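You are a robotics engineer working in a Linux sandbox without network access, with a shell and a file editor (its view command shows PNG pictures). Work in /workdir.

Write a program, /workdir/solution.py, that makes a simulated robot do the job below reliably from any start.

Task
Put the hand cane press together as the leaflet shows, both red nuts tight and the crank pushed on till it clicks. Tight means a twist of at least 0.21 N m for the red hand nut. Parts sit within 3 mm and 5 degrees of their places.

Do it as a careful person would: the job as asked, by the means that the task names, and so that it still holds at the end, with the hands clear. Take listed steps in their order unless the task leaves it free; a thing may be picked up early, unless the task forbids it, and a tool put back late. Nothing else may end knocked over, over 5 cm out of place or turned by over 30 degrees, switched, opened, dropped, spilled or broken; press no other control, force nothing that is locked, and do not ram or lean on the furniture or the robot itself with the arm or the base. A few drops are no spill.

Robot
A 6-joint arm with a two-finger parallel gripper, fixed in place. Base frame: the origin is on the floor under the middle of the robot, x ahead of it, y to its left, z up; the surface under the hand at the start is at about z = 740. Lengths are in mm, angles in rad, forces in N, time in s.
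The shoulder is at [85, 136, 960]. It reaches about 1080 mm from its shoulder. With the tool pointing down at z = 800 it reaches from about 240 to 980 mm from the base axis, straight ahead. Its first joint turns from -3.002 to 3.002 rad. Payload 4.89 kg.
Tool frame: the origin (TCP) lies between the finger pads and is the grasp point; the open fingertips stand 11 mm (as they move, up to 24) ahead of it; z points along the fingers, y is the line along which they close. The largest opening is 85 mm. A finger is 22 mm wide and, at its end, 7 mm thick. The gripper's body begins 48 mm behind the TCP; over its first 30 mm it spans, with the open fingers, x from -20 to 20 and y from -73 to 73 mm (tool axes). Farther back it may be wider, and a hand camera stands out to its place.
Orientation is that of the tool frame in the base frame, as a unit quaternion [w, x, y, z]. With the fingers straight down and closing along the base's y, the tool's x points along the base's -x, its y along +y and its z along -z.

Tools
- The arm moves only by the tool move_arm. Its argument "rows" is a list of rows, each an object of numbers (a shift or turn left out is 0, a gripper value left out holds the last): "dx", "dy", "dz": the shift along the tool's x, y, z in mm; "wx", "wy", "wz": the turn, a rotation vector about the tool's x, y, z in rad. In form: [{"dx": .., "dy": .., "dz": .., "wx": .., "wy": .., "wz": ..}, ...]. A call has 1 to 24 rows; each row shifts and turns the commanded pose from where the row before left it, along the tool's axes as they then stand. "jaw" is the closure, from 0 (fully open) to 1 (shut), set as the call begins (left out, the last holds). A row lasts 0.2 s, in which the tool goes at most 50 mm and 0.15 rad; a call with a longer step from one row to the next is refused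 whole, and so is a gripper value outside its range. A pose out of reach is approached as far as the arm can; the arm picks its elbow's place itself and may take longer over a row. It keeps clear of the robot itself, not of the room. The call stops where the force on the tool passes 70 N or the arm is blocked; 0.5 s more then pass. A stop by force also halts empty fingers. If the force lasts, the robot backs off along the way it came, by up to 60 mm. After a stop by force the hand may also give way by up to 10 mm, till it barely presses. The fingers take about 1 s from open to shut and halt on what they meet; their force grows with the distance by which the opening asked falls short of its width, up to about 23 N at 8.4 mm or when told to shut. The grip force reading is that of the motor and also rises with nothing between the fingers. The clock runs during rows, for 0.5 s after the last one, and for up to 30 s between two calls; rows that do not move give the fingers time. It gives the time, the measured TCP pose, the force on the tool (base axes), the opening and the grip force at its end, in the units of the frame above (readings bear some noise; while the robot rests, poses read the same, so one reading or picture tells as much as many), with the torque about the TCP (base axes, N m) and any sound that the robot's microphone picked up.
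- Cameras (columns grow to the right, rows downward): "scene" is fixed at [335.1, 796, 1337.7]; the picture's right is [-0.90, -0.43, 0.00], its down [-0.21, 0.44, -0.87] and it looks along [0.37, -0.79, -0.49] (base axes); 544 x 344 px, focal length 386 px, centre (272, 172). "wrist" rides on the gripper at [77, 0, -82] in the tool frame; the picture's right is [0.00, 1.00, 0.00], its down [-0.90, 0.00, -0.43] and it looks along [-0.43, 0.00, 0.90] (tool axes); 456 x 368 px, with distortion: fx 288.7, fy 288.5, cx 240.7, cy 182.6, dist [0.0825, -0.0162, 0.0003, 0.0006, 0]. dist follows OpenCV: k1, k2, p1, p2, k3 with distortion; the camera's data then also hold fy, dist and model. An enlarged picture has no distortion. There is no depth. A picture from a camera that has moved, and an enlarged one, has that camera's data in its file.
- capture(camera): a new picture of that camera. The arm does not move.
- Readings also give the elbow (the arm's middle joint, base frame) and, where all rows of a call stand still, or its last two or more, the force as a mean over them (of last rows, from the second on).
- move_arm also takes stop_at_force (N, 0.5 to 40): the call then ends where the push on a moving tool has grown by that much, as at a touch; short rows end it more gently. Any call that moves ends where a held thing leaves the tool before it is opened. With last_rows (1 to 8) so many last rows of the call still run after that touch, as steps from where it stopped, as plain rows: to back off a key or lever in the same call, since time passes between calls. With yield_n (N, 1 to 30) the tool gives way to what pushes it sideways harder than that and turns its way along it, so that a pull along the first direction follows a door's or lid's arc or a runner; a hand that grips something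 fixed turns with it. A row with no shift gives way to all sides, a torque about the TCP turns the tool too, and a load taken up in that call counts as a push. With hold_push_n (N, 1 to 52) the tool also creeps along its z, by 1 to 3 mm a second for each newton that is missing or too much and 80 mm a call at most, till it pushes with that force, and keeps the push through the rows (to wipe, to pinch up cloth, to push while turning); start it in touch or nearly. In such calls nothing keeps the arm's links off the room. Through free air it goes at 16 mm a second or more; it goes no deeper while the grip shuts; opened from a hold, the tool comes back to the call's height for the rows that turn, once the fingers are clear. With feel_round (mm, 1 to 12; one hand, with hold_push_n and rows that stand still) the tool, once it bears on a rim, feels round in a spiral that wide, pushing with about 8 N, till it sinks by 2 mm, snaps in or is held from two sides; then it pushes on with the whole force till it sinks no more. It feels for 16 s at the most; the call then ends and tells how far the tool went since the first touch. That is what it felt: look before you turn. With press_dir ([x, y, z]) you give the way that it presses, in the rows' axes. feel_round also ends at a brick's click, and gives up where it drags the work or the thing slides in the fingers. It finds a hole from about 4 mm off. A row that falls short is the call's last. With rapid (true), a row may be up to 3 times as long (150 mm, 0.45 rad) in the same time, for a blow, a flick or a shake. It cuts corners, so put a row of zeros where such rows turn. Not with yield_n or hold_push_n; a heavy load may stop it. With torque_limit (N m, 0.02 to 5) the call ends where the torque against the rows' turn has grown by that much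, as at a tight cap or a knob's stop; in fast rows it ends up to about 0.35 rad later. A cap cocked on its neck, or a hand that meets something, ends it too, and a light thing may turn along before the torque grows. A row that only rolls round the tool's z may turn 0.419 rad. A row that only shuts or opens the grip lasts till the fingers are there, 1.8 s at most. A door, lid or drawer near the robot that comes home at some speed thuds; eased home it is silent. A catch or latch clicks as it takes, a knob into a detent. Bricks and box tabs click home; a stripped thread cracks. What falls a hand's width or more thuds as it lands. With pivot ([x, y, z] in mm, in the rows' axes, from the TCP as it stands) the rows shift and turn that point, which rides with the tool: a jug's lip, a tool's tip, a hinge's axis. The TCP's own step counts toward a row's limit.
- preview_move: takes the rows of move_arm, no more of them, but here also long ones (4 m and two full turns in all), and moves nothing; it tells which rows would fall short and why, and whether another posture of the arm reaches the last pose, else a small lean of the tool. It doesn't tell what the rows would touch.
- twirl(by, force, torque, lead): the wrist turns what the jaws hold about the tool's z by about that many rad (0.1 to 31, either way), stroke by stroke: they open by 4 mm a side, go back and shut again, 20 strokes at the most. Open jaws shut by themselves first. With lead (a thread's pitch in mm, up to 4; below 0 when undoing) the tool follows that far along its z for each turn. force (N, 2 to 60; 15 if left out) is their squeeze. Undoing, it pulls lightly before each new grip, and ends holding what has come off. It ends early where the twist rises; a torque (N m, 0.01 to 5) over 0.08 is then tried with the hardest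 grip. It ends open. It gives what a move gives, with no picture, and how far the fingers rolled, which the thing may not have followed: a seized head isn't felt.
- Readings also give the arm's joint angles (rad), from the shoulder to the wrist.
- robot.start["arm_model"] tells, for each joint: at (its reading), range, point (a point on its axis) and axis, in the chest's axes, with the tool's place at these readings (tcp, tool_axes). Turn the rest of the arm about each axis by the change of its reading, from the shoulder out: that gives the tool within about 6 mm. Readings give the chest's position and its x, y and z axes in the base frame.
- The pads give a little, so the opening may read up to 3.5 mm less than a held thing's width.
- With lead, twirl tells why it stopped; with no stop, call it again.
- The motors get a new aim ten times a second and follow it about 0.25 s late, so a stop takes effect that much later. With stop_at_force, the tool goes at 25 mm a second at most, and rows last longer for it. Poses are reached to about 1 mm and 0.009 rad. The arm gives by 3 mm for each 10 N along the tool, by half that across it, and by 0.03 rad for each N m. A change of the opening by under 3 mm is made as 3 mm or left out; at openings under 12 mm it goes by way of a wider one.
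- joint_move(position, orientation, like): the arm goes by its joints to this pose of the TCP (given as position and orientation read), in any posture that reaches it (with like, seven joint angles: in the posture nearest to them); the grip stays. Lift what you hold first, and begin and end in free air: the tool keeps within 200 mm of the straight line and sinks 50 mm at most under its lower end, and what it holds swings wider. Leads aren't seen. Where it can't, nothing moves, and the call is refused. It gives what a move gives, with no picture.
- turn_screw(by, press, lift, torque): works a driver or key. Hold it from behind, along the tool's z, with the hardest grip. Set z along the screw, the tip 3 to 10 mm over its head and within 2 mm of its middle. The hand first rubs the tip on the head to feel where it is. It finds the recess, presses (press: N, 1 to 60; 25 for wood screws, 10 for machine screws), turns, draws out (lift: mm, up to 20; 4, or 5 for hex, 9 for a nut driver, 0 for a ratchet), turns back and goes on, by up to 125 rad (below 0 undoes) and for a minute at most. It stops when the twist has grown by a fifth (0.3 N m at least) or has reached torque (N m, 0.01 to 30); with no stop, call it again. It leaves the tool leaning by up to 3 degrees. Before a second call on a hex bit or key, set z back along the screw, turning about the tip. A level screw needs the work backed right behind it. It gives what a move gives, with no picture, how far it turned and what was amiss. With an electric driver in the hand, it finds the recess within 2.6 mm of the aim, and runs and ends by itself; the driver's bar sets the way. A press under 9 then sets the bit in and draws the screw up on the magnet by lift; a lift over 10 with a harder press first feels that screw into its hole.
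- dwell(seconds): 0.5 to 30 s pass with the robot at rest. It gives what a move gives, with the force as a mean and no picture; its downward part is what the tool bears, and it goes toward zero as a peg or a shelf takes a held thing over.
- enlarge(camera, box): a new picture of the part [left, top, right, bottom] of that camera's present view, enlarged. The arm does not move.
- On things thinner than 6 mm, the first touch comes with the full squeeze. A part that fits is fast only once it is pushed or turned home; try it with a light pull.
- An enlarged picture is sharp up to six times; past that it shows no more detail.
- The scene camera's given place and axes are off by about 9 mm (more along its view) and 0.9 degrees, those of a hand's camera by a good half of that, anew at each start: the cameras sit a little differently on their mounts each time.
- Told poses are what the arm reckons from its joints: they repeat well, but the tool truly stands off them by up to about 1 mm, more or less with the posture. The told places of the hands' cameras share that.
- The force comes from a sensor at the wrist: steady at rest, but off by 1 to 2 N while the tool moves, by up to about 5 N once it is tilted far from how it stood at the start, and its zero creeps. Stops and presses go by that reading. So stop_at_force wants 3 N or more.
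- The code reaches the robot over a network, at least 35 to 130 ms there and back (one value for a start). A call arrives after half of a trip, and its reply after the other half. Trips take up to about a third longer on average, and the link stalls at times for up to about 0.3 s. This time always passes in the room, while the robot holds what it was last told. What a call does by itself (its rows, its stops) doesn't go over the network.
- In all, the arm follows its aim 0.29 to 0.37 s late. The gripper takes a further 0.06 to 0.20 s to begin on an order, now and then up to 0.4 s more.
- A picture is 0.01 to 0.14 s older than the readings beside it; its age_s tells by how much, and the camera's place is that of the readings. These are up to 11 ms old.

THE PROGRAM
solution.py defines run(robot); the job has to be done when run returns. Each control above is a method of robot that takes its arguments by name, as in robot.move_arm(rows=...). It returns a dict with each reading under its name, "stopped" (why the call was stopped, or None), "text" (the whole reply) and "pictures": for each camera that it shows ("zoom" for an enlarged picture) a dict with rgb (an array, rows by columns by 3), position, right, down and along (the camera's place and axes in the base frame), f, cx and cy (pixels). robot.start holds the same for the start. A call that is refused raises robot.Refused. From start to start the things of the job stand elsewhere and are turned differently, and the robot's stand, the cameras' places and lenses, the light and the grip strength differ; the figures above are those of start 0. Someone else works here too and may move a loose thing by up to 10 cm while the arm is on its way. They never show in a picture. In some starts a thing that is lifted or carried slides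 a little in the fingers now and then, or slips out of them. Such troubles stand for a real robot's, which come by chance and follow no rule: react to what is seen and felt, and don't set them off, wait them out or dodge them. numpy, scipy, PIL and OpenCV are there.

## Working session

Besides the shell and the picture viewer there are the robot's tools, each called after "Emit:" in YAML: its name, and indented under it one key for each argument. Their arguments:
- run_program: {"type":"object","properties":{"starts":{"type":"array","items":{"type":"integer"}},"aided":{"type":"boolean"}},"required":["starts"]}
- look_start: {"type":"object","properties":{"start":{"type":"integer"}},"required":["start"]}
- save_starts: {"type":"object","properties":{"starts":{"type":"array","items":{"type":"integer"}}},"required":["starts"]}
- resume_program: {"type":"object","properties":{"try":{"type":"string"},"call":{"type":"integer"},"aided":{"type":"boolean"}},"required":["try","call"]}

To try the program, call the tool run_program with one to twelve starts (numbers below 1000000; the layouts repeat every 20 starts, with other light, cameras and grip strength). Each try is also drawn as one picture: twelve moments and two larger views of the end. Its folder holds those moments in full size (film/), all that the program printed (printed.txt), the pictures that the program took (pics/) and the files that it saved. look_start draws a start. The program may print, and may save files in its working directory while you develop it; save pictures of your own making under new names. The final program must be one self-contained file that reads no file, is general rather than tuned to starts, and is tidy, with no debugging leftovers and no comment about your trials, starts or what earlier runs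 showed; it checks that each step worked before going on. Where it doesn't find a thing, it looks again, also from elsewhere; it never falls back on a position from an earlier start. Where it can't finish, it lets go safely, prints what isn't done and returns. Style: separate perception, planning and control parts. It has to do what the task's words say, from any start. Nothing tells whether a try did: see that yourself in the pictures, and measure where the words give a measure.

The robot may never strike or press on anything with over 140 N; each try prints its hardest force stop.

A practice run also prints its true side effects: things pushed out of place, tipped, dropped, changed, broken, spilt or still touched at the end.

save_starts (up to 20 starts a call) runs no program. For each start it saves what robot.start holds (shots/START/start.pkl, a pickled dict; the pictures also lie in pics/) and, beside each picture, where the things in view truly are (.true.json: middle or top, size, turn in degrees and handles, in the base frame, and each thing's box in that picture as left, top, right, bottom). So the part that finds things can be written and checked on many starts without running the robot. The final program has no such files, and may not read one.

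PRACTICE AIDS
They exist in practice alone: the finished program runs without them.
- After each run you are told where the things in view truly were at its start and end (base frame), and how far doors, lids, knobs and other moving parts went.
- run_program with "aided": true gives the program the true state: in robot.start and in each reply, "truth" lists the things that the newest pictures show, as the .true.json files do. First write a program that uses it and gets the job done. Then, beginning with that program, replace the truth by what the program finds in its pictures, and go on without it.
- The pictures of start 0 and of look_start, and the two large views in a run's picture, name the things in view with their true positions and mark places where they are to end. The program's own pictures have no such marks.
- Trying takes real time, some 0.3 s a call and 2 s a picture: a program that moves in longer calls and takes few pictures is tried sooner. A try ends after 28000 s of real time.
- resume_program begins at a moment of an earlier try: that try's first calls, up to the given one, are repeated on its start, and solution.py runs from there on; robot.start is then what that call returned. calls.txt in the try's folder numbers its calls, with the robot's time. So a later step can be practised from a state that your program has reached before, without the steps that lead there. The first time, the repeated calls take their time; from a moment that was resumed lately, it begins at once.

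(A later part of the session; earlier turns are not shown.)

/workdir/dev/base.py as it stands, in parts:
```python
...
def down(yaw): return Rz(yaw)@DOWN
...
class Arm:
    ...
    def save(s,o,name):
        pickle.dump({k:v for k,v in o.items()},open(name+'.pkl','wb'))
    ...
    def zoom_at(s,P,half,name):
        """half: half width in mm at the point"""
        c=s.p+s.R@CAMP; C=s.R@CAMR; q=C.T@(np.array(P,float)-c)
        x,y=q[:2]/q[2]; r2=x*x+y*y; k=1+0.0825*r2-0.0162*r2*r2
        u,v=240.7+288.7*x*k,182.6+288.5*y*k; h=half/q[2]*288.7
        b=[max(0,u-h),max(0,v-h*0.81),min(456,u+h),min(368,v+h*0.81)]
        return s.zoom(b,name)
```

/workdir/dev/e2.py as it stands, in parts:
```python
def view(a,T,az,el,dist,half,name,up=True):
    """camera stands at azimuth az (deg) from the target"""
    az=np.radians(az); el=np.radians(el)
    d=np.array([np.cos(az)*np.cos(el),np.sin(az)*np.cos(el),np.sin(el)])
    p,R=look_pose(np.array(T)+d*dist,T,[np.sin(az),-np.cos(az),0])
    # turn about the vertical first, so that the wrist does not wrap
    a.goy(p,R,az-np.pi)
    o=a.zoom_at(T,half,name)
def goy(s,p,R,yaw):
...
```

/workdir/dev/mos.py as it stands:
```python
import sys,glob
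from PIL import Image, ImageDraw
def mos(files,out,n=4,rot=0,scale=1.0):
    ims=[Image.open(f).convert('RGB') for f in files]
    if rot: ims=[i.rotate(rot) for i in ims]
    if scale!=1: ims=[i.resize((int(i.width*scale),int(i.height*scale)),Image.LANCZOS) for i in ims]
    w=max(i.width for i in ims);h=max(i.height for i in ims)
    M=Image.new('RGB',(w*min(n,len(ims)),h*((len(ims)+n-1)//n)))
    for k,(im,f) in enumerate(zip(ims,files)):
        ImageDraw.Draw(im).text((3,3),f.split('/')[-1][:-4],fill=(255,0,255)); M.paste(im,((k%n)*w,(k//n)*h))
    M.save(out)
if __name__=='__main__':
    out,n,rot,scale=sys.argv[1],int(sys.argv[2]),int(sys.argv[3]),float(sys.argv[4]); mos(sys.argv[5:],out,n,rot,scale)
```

Emit:
run_program:
  starts: [0]
  aided: true

```text
start 0: the program ran to its end; ended at 47 s after 60 calls; force stops 0; side effects: none; picture: runs/004_start0/film.png
truly, at the start (base frame, mm): juice pan middle [879.0, 195.0, 753.0], turned -59.0 degrees; juice sieve middle [908.0, 368.0, 758.0], turned -42.0 degrees; long-shaft roller middle [641.0, 319.0, 780.0], turned 172.0 degrees; short-shaft roller middle [726.0, 319.0, 780.0], turned 172.0 degrees; bronze bearing middle [809.0, -340.0, 765.0], turned 25.0 degrees; nylon bearing middle [644.0, -9.0, 760.0], turned 1.0 degrees; bronze bearing middle [612.0, -110.0, 765.0], turned -92.0 degrees; nylon bearing middle [653.0, -394.0, 760.0], turned 71.0 degrees; top bridge middle [658.0, -303.0, 752.0], turned 180.0 degrees; feed guard middle [1018.0, -278.0, 789.0], turned -126.0 degrees; red hand nut middle [627.0, 176.0, 750.0], turned -70.0 degrees; red hand nut middle [676.0, -205.0, 750.0], turned -8.0 degrees; hand crank middle [844.0, -194.0, 752.0], turned -145.0 degrees
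truly, at the end (base frame, mm): juice pan middle [879.0, 195.0, 753.0], turned -59.0 degrees; juice sieve middle [908.0, 368.0, 758.0], turned -42.0 degrees; long-shaft roller middle [641.0, 319.0, 780.0], turned 172.0 degrees; short-shaft roller middle [726.0, 319.0, 780.0], turned 172.0 degrees; bronze bearing middle [809.0, -340.0, 765.0], turned 25.0 degrees; nylon bearing middle [644.0, -9.0, 760.0], turned 1.0 degrees; bronze bearing middle [612.0, -110.0, 765.0], turned -92.0 degrees; nylon bearing middle [653.0, -394.0, 760.0], turned 71.0 degrees; top bridge middle [658.0, -303.0, 752.0], turned 180.0 degrees; feed guard middle [1018.0, -278.0, 789.0], turned -126.0 degrees; red hand nut middle [627.0, 176.0, 750.0], turned -70.0 degrees; red hand nut middle [676.0, -205.0, 750.0], turned -8.0 degrees; hand crank middle [844.0, -194.0, 752.0], turned -145.0 degrees; cane press leaflet middle [1089.0, 49.0, 873.0], turned -92.0 degrees; guard stand middle [1018.0, -278.0, 753.0], turned -126.0 degrees
go [ 8.1650e+02 -1.0000e+00  1.0539e+03] err [-9.97  1.6   3.38] [-0.0024 -0.0253 -0.0016] t 2.1
go [ 7.0820e+02 -1.0000e+00  1.0401e+03] err [-0.74 -1.   -0.34] [0.004  0.0011 0.0002] t 5.0
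go [ 707.6   -2.  1039.9] err [0. 0. 0.] [0. 0. 0.] t 7.2
go [ 6.271e+02 -1.000e+00  1.020e+03] err [0.3 0.3 0.1] [-0.     -0.0002  0.    ] t 8.7
go [627.1  -1.  985.9] err [-0.6  0.1  0. ] [-0.     -0.0002  0.    ] t 9.6
go [ 6.265e+02 -1.000e+00  1.020e+03] err [ 0.4  0.1 -0.3] [0. 0. 0.] t 11.7
go [ 695.7   93.3 1020. ] err [-0.3  0.4  0.4] [-0.0046  0.0015  0.0037] t 13.6
go [ 695.7   93.3 1011.8] err [ 0.3  -0.9   0.38] [ 0.006  -0.0032 -0.0046] t 14.5
go [ 790.   132.4 1011.8] err [-0.2   0.84 -0.72] [-0.0044  0.0016  0.0012] t 17.5
go [ 790.    43.  1051.1] err [ 0.6  -0.12  0.46] [0.0023 0.0013 0.0029] t 20.2
go [ 860.5   69.5 1032.2] err [-0.44 -0.44 -0.81] [ 0.0021 -0.0009 -0.001 ] t 23.4
go [ 831.4   14.1 1051.1] err [-0.07  0.34  0.26] [ 0.0015  0.0022 -0.0088] t 26.1
go [ 831.3   14.5 1051.3] err [0.  0.  0.1] [0. 0. 0.] t 28.1
go [ 786.1  -22.1 1051.3] err [-0.  -0.7 -0.2] [ 0.0028 -0.      0.0065] t 30.6
go [ 740.9  -58.7 1051.3] err [-0.1  0.2 -0.3] [-0.0032 -0.0055 -0.0036] t 33.1
go [ 695.7  -95.3 1051.3] err [-0. -0.  0.] [-0.0026  0.0011  0.0005] t 35.7
go [ 695.7  -95.3 1011.8] err [ 0.3  -0.2   0.28] [0.0033 0.0071 0.0033] t 37.0
go [ 790.  -134.4 1011.8] err [-0.8   0.56 -0.82] [ 0.003  -0.0025 -0.0019] t 40.0
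go [ 790.   -45.  1051.1] err [ 0.6  -0.18  0.16] [-0.0022 -0.0015 -0.0013] t 42.7
go [ 860.5  -71.5 1032.2] err [-0.24  0.14  0.29] [0.0005 0.0002 0.0009] t 45.8
```

```bash
cd /workdir; P=runs/004_start0/pics; ls $P | grep zoom.png | tr '\n' ' '; F=($(ls $P/*zoom.png)); python3 dev/mos.py v/a.png 4 180 1 ${F[@]:0:12}; python3 dev/mos.py v/b.png 4 180 1 ${F[@]:12:16}
```

```text
003_zoom.png 004_zoom.png 005_zoom.png 009_zoom.png 010_zoom.png 011_zoom.png 017_zoom.png 018_zoom.png 019_zoom.png 024_zoom.png 028_zoom.png 029_zoom.png 030_zoom.png 033_zoom.png 034_zoom.png 035_zoom.png 039_zoom.png 040_zoom.png 041_zoom.png 044_zoom.png 053_zoom.png 057_zoom.png 058_zoom.png 059_zoom.png 062_zoom.png 063_zoom.png 064_zoom.png 068_zoom.png 
```

View /workdir/v/a.png

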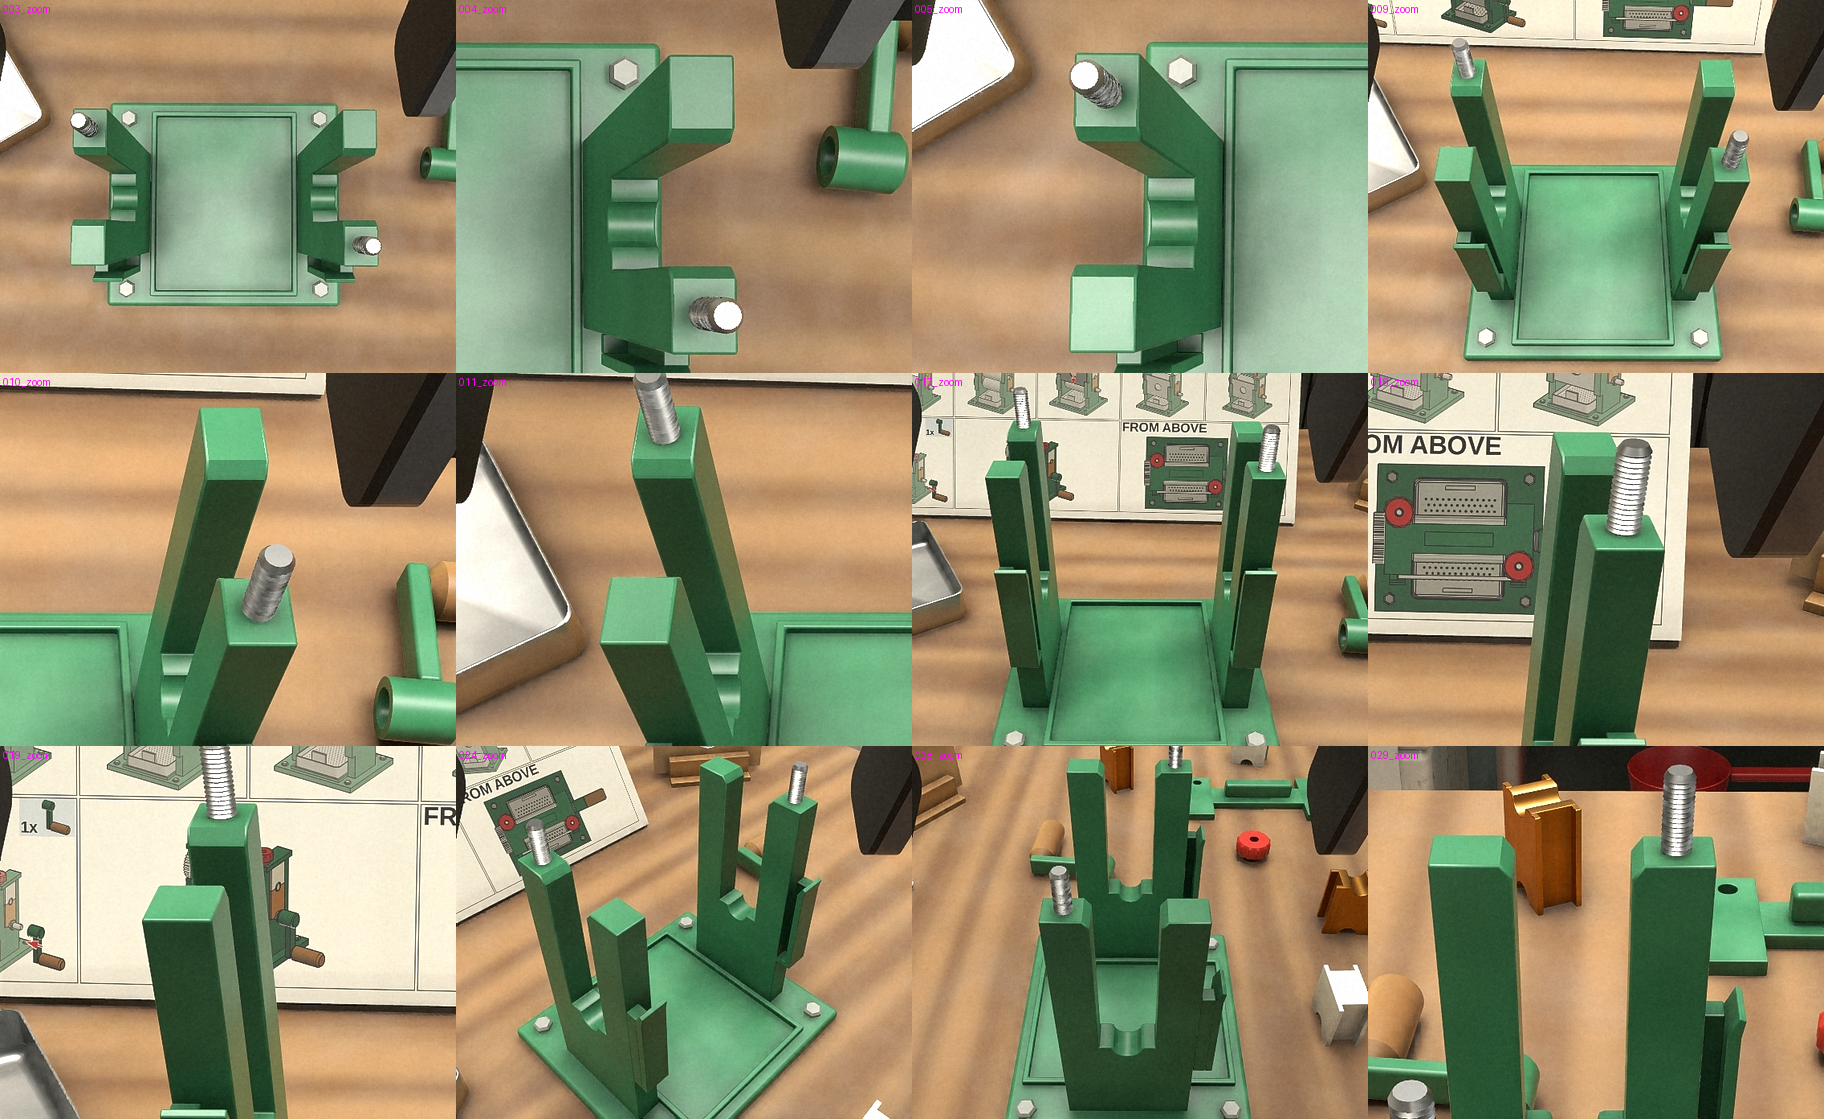

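View /workdir/v/b.png

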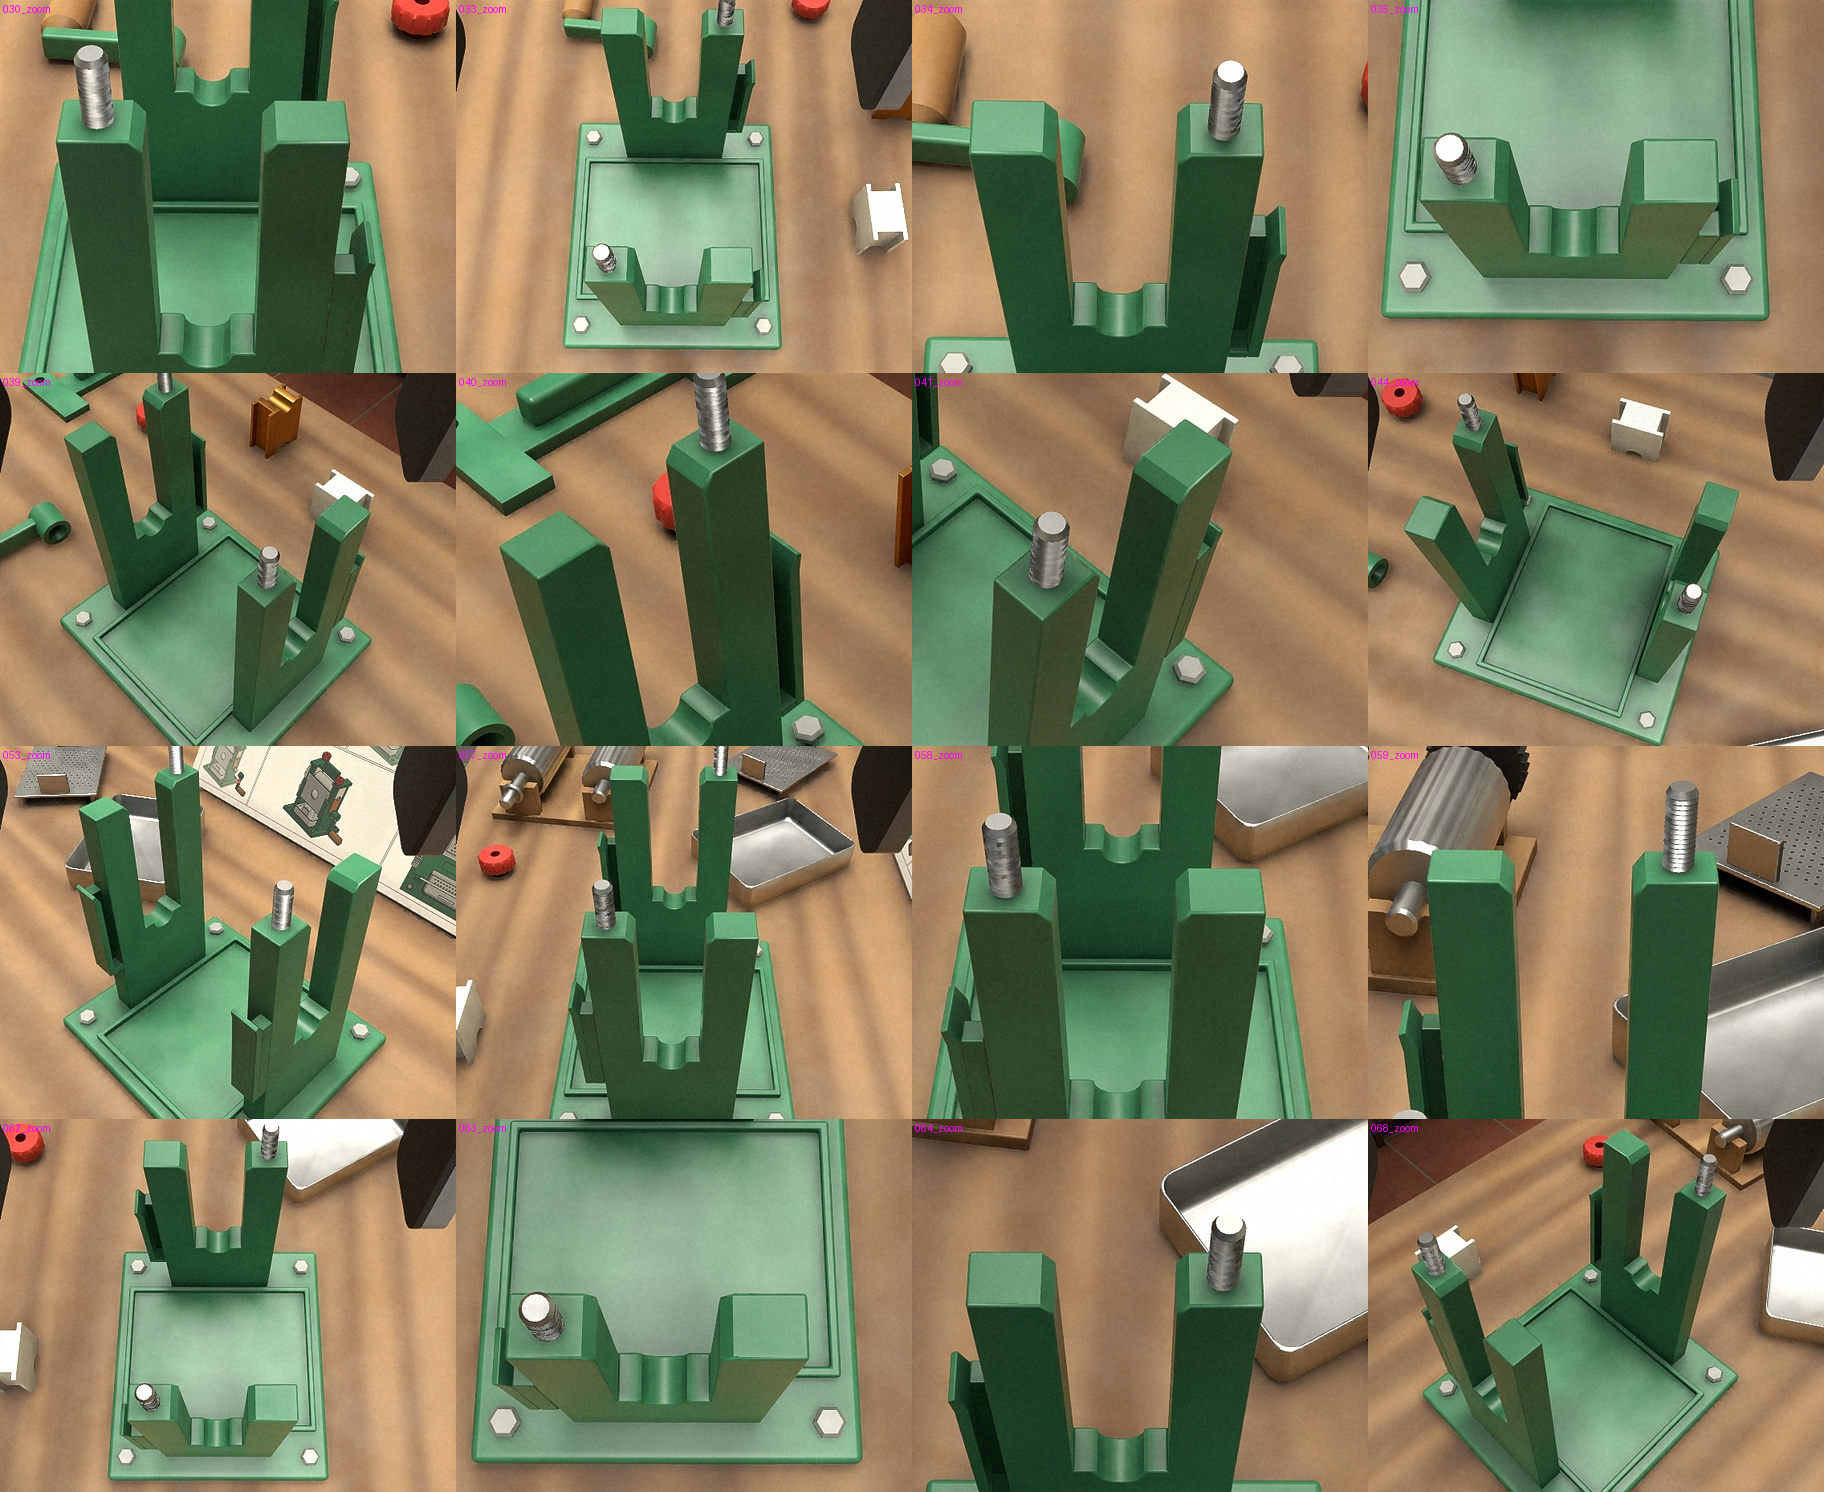

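```bash
cd /workdir && python3 - <<'EOF'
s=open('dev/e2.py').read()
open('dev/viewlib.py','w').write(s[:s.index('def run')])
EOF
cat > dev/e3.py <<'EOF'
def run(robot):
    a=Arm(robot)
    # the hand seen from the scene camera
    for yaw in (0.44,0.44-1.571):
        a.goy(np.array([560,350,1000.]),down(yaw),yaw)
        robot.capture(camera='scene')
    a.goy(np.array([600,0,1100.]),down(0),0)
    F=[790,-1,830]
    view(a,F,180,75,330,135,'f0')
    k=0
    def many(T,half,views,nm):
        for i,(az,el,d) in enumerate(views):
            view(a,T,az,el,d,half,f'{nm}{i}')
    many([612,-110,765],42,[(178,89,240),(178,40,240),(268,35,240),(225,50,240)],'bronze')
    many([644,-9,760],42,[(181,89,240),(181,30,240),(135,45,240),(91,45,240)],'nylon')
    many([627,176,750],30,[(180,89,240),(180,28,260),(250,50,240)],'nut')
    many([684,319,780],125,[(172,89,300),(172,40,300),(82,40,300),(262,50,300)],'roll')
    view(a,[641,319,780],172,89,260,110,'rollA'); a.zoom_at([630,245,780],40,'rollA1');a.zoom_at([650,390,780],45,'rollA2')
    view(a,[641,319,780],172,35,260,110,'rollB'); a.zoom_at([630,245,780],40,'rollB1');a.zoom_at([650,390,780],45,'rollB2')
    view(a,[630,245,780],262,45,240,45,'rollC')
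    many([879,195,753],95,[(211,89,280),(121,45,280),(211,55,280)],'pan')
    many([908,368,758],85,[(228,89,260),(228,45,260),(138,30,280),(138,60,260)],'sieve')
    view(a,F,135,60,330,135,'f1')
    many([658,-303,752],95,[(180,89,260),(180,40,260),(270,40,260),(90,60,260)],'bridge')
    many([844,-194,752],65,[(215,89,260),(215,45,260),(305,50,260),(125,60,280)],'crank')
    many([1018,-278,789],85,[(144,35,280),(234,45,260),(144,70,260),(190,50,260)],'guard')
    view(a,F,250,60,330,135,'f2')
EOF
cat dev/base.py dev/viewlib.py dev/e3.py > solution.py
```

```text
(no output)
```

Emit:
run_program:
  starts: [0]
  aided: true

```text
start 0: the program ran to its end; ended at 317 s after 266 calls; force stops 0; side effects: none; picture: runs/005_start0/film.png
truly, at the start (base frame, mm): juice pan middle [879.0, 195.0, 753.0], turned -59.0 degrees; juice sieve middle [908.0, 368.0, 758.0], turned -42.0 degrees; long-shaft roller middle [641.0, 319.0, 780.0], turned 172.0 degrees; short-shaft roller middle [726.0, 319.0, 780.0], turned 172.0 degrees; bronze bearing middle [809.0, -340.0, 765.0], turned 25.0 degrees; nylon bearing middle [644.0, -9.0, 760.0], turned 1.0 degrees; bronze bearing middle [612.0, -110.0, 765.0], turned -92.0 degrees; nylon bearing middle [653.0, -394.0, 760.0], turned 71.0 degrees; top bridge middle [658.0, -303.0, 752.0], turned 180.0 degrees; feed guard middle [1018.0, -278.0, 789.0], turned -126.0 degrees; red hand nut middle [627.0, 176.0, 750.0], turned -70.0 degrees; red hand nut middle [676.0, -205.0, 750.0], turned -8.0 degrees; hand crank middle [844.0, -194.0, 752.0], turned -145.0 degrees
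truly, at the end (base frame, mm): juice pan middle [879.0, 195.0, 753.0], turned -59.0 degrees; juice sieve middle [908.0, 368.0, 758.0], turned -42.0 degrees; long-shaft roller middle [641.0, 319.0, 780.0], turned 172.0 degrees; short-shaft roller middle [726.0, 319.0, 780.0], turned 172.0 degrees; bronze bearing middle [809.0, -340.0, 765.0], turned 25.0 degrees; nylon bearing middle [644.0, -9.0, 760.0], turned 1.0 degrees; bronze bearing middle [612.0, -110.0, 765.0], turned -92.0 degrees; nylon bearing middle [653.0, -394.0, 760.0], turned 71.0 degrees; top bridge middle [658.0, -303.0, 752.0], turned 180.0 degrees; feed guard middle [1018.0, -278.0, 789.0], turned -126.0 degrees; red hand nut middle [627.0, 176.0, 750.0], turned -70.0 degrees; red hand nut middle [676.0, -205.0, 750.0], turned -8.0 degrees; hand crank middle [844.0, -194.0, 752.0], turned -145.0 degrees; cane press leaflet middle [1089.0, 49.0, 873.0], turned -92.0 degrees; guard stand middle [1018.0, -278.0, 753.0], turned -126.0 degrees
27  0.0009 -0.0018] t 270.9
go [ 885.3 -253.  1020. ] err [-0.7  -0.21  0.1 ] [-1.87e-01 -1.27e-01 -1.00e-04] t 271.8
go [ 885.3 -253.   891.1] err [-2.6   1.19 42.08] [-0.0639 -0.0512 -0.0003] t 273.1
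go [ 882.8 -251.7 1020. ] err [ -1.4   0.5 -76.8] [-0.0008 -0.0019  0.0017] t 275.1
go [ 859. -217. 1020.] err [0.38 0.07 0.7 ] [ 0.0011 -0.0017 -0.0012] t 277.5
go [ 835.2 -182.2 1020. ] err [-0.93  0.04 -0.4 ] [-0.0038 -0.0042  0.0008] t 279.8
go [ 811.4 -147.5 1020. ] err [1.05 0.01 0.1 ] [ 0.0009  0.0018 -0.0005] t 282.1
go [ 812.5 -147.5 1020.1] err [-0.1  0.  -0.3] [0. 0. 0.] t 283.1
go [ 811.4 -147.5 1020. ] err [-0.65 -0.49  0.5 ] [ 0.0033  0.0007 -0.0013] t 284.1
go [ 811.4 -147.5  918.8] err [-0.45  0.21 -0.33] [ 0.0015  0.0017 -0.0014] t 285.4
go [ 811.  -147.3 1020. ] err [ 0.1  0.3 -0.1] [0. 0. 0.] t 287.8
go [ 919.3 -206.3 1020. ] err [ 0.46 -0.38  0.2 ] [-0.0017  0.0037  0.0009] t 289.6
go [ 919.3 -206.3  916.2] err [ 0.26 -0.08 -0.62] [ 0.0005 -0.0037 -0.0001] t 290.9
go [ 919.6 -206.3 1020. ] err [ 0.1 -0.1  0. ] [ 0.0012  0.0022 -0.0014] t 293.3
go [ 944.2 -276.1 1020. ] err [-7.95 20.17 -0.4 ] [-0.0322 -0.1535 -0.2209] t 295.3
go [ 968.7 -345.8 1020. ] err [-33.11  88.64  -0.6 ] [ 0.032  -0.1591 -0.9785] t 296.2
go [ 935.6 -257.2 1020. ] err [ 0.   0.1 -0.6] [0. 0. 0.] t 297.1
go [ 968.7 -345.8 1020. ] err [-30.41  77.44  -0.5 ] [-0.1104  0.1319 -0.8654] t 298.2
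go [ 968.7 -345.8  921.3] err [-23.61  56.44  68.78] [-0.0845  0.0868 -0.6169] t 299.5
go [ 945.1 -289.3 1020. ] err [ -2.6   0.3 -19.9] [ 0.0003 -0.0022  0.0003] t 301.5
go [ 973.4 -277.7 1020. ] err [-30.93 -11.15 -19.9 ] [ 0.0397 -0.2224  0.1679] t 302.4
go [1001.8 -266.2 1020. ] err [-58.85 -21.   -19.5 ] [-0.0535 -0.225   0.9232] t 303.4
go [ 942.9 -287.2 1020. ] err [ -1.    0.6 -11.2] [-0.0012 -0.0042 -0.0022] t 304.3
go [1001.8 -266.2 1020. ] err [-59.85 -20.3  -10.8 ] [-0.0751 -0.3227  0.9018] t 305.2
go [1001.8 -266.2  944.4] err [-59.75 -18.7   62.74] [-0.0802 -0.314   0.876 ] t 306.1
go [ 941.9 -284.9 1020. ] err [-2.4  0.6 -1.2] [ 0.005  -0.0074  0.0004] t 308.1
go [ 947.1 -290.5 1020. ] err [-7.49  6.6  -1.1 ] [-0.0223  0.0254  0.0776] t 309.0
go [ 947.1 -290.5  928.1] err [ 0.51 -0.4   0.18] [ 0.0001  0.     -0.0009] t 310.3
go [ 947.6 -291.  1020. ] err [-1.4  0.2 -0.9] [-0.0014 -0.0041 -0.0023] t 312.9
go [ 762.   -77.8 1040.1] err [ 0.86 -0.98  1.56] [-0.0034 -0.0014  0.0036] t 315.2
go [ 762.   -77.8 1040.1] err [-0.04  0.12  0.26] [0.0049 0.0043 0.005 ] t 316.1
```

```bash
cd /workdir; cat > dev/pk.py <<'EOF'
import sys,pickle,numpy as np
from PIL import Image, ImageDraw
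def show(run,names,out,n=4,scale=1.):
    ims=[]
    for nm in names:
        o=pickle.load(open(f'{run}/{nm}.pkl','rb')); p=list(o['pictures'].values())[0]
        im=Image.fromarray(p['rgb']).rotate(180)
        im=im.resize((int(im.width*scale),int(im.height*scale)),Image.LANCZOS); ImageDraw.Draw(im).text((3,3),nm,fill=(255,0,255)); ims.append(im)
    w=max(i.width for i in ims);h=max(i.height for i in ims)
    M=Image.new('RGB',(w*min(n,len(ims)),h*((len(ims)+n-1)//n)))
    for k,im in enumerate(ims): M.paste(im,((k%n)*w,(k//n)*h))
    M.save(out)
if __name__=='__main__': show(sys.argv[1],sys.argv[5:],sys.argv[2],int(sys.argv[3]),float(sys.argv[4]))
EOF
R=runs/005_start0; python3 dev/pk.py $R v/a.png 4 1 bronze{0..3} nylon{0..3} nut{0..2} rollC roll{0..3}; python3 dev/pk.py $R v/b.png 4 1 rollA rollA1 rollA2 rollB rollB1 rollB2 pan{0..2} sieve{0..3} bridge{0..2}; python3 dev/pk.py $R v/c.png 4 1 crank{0..3} guard{0..3}; python3 dev/mos.py v/d.png 2 0 1.6 $(ls $R/pics/*scene.png | tail -2)
```

```text
(no output)
```

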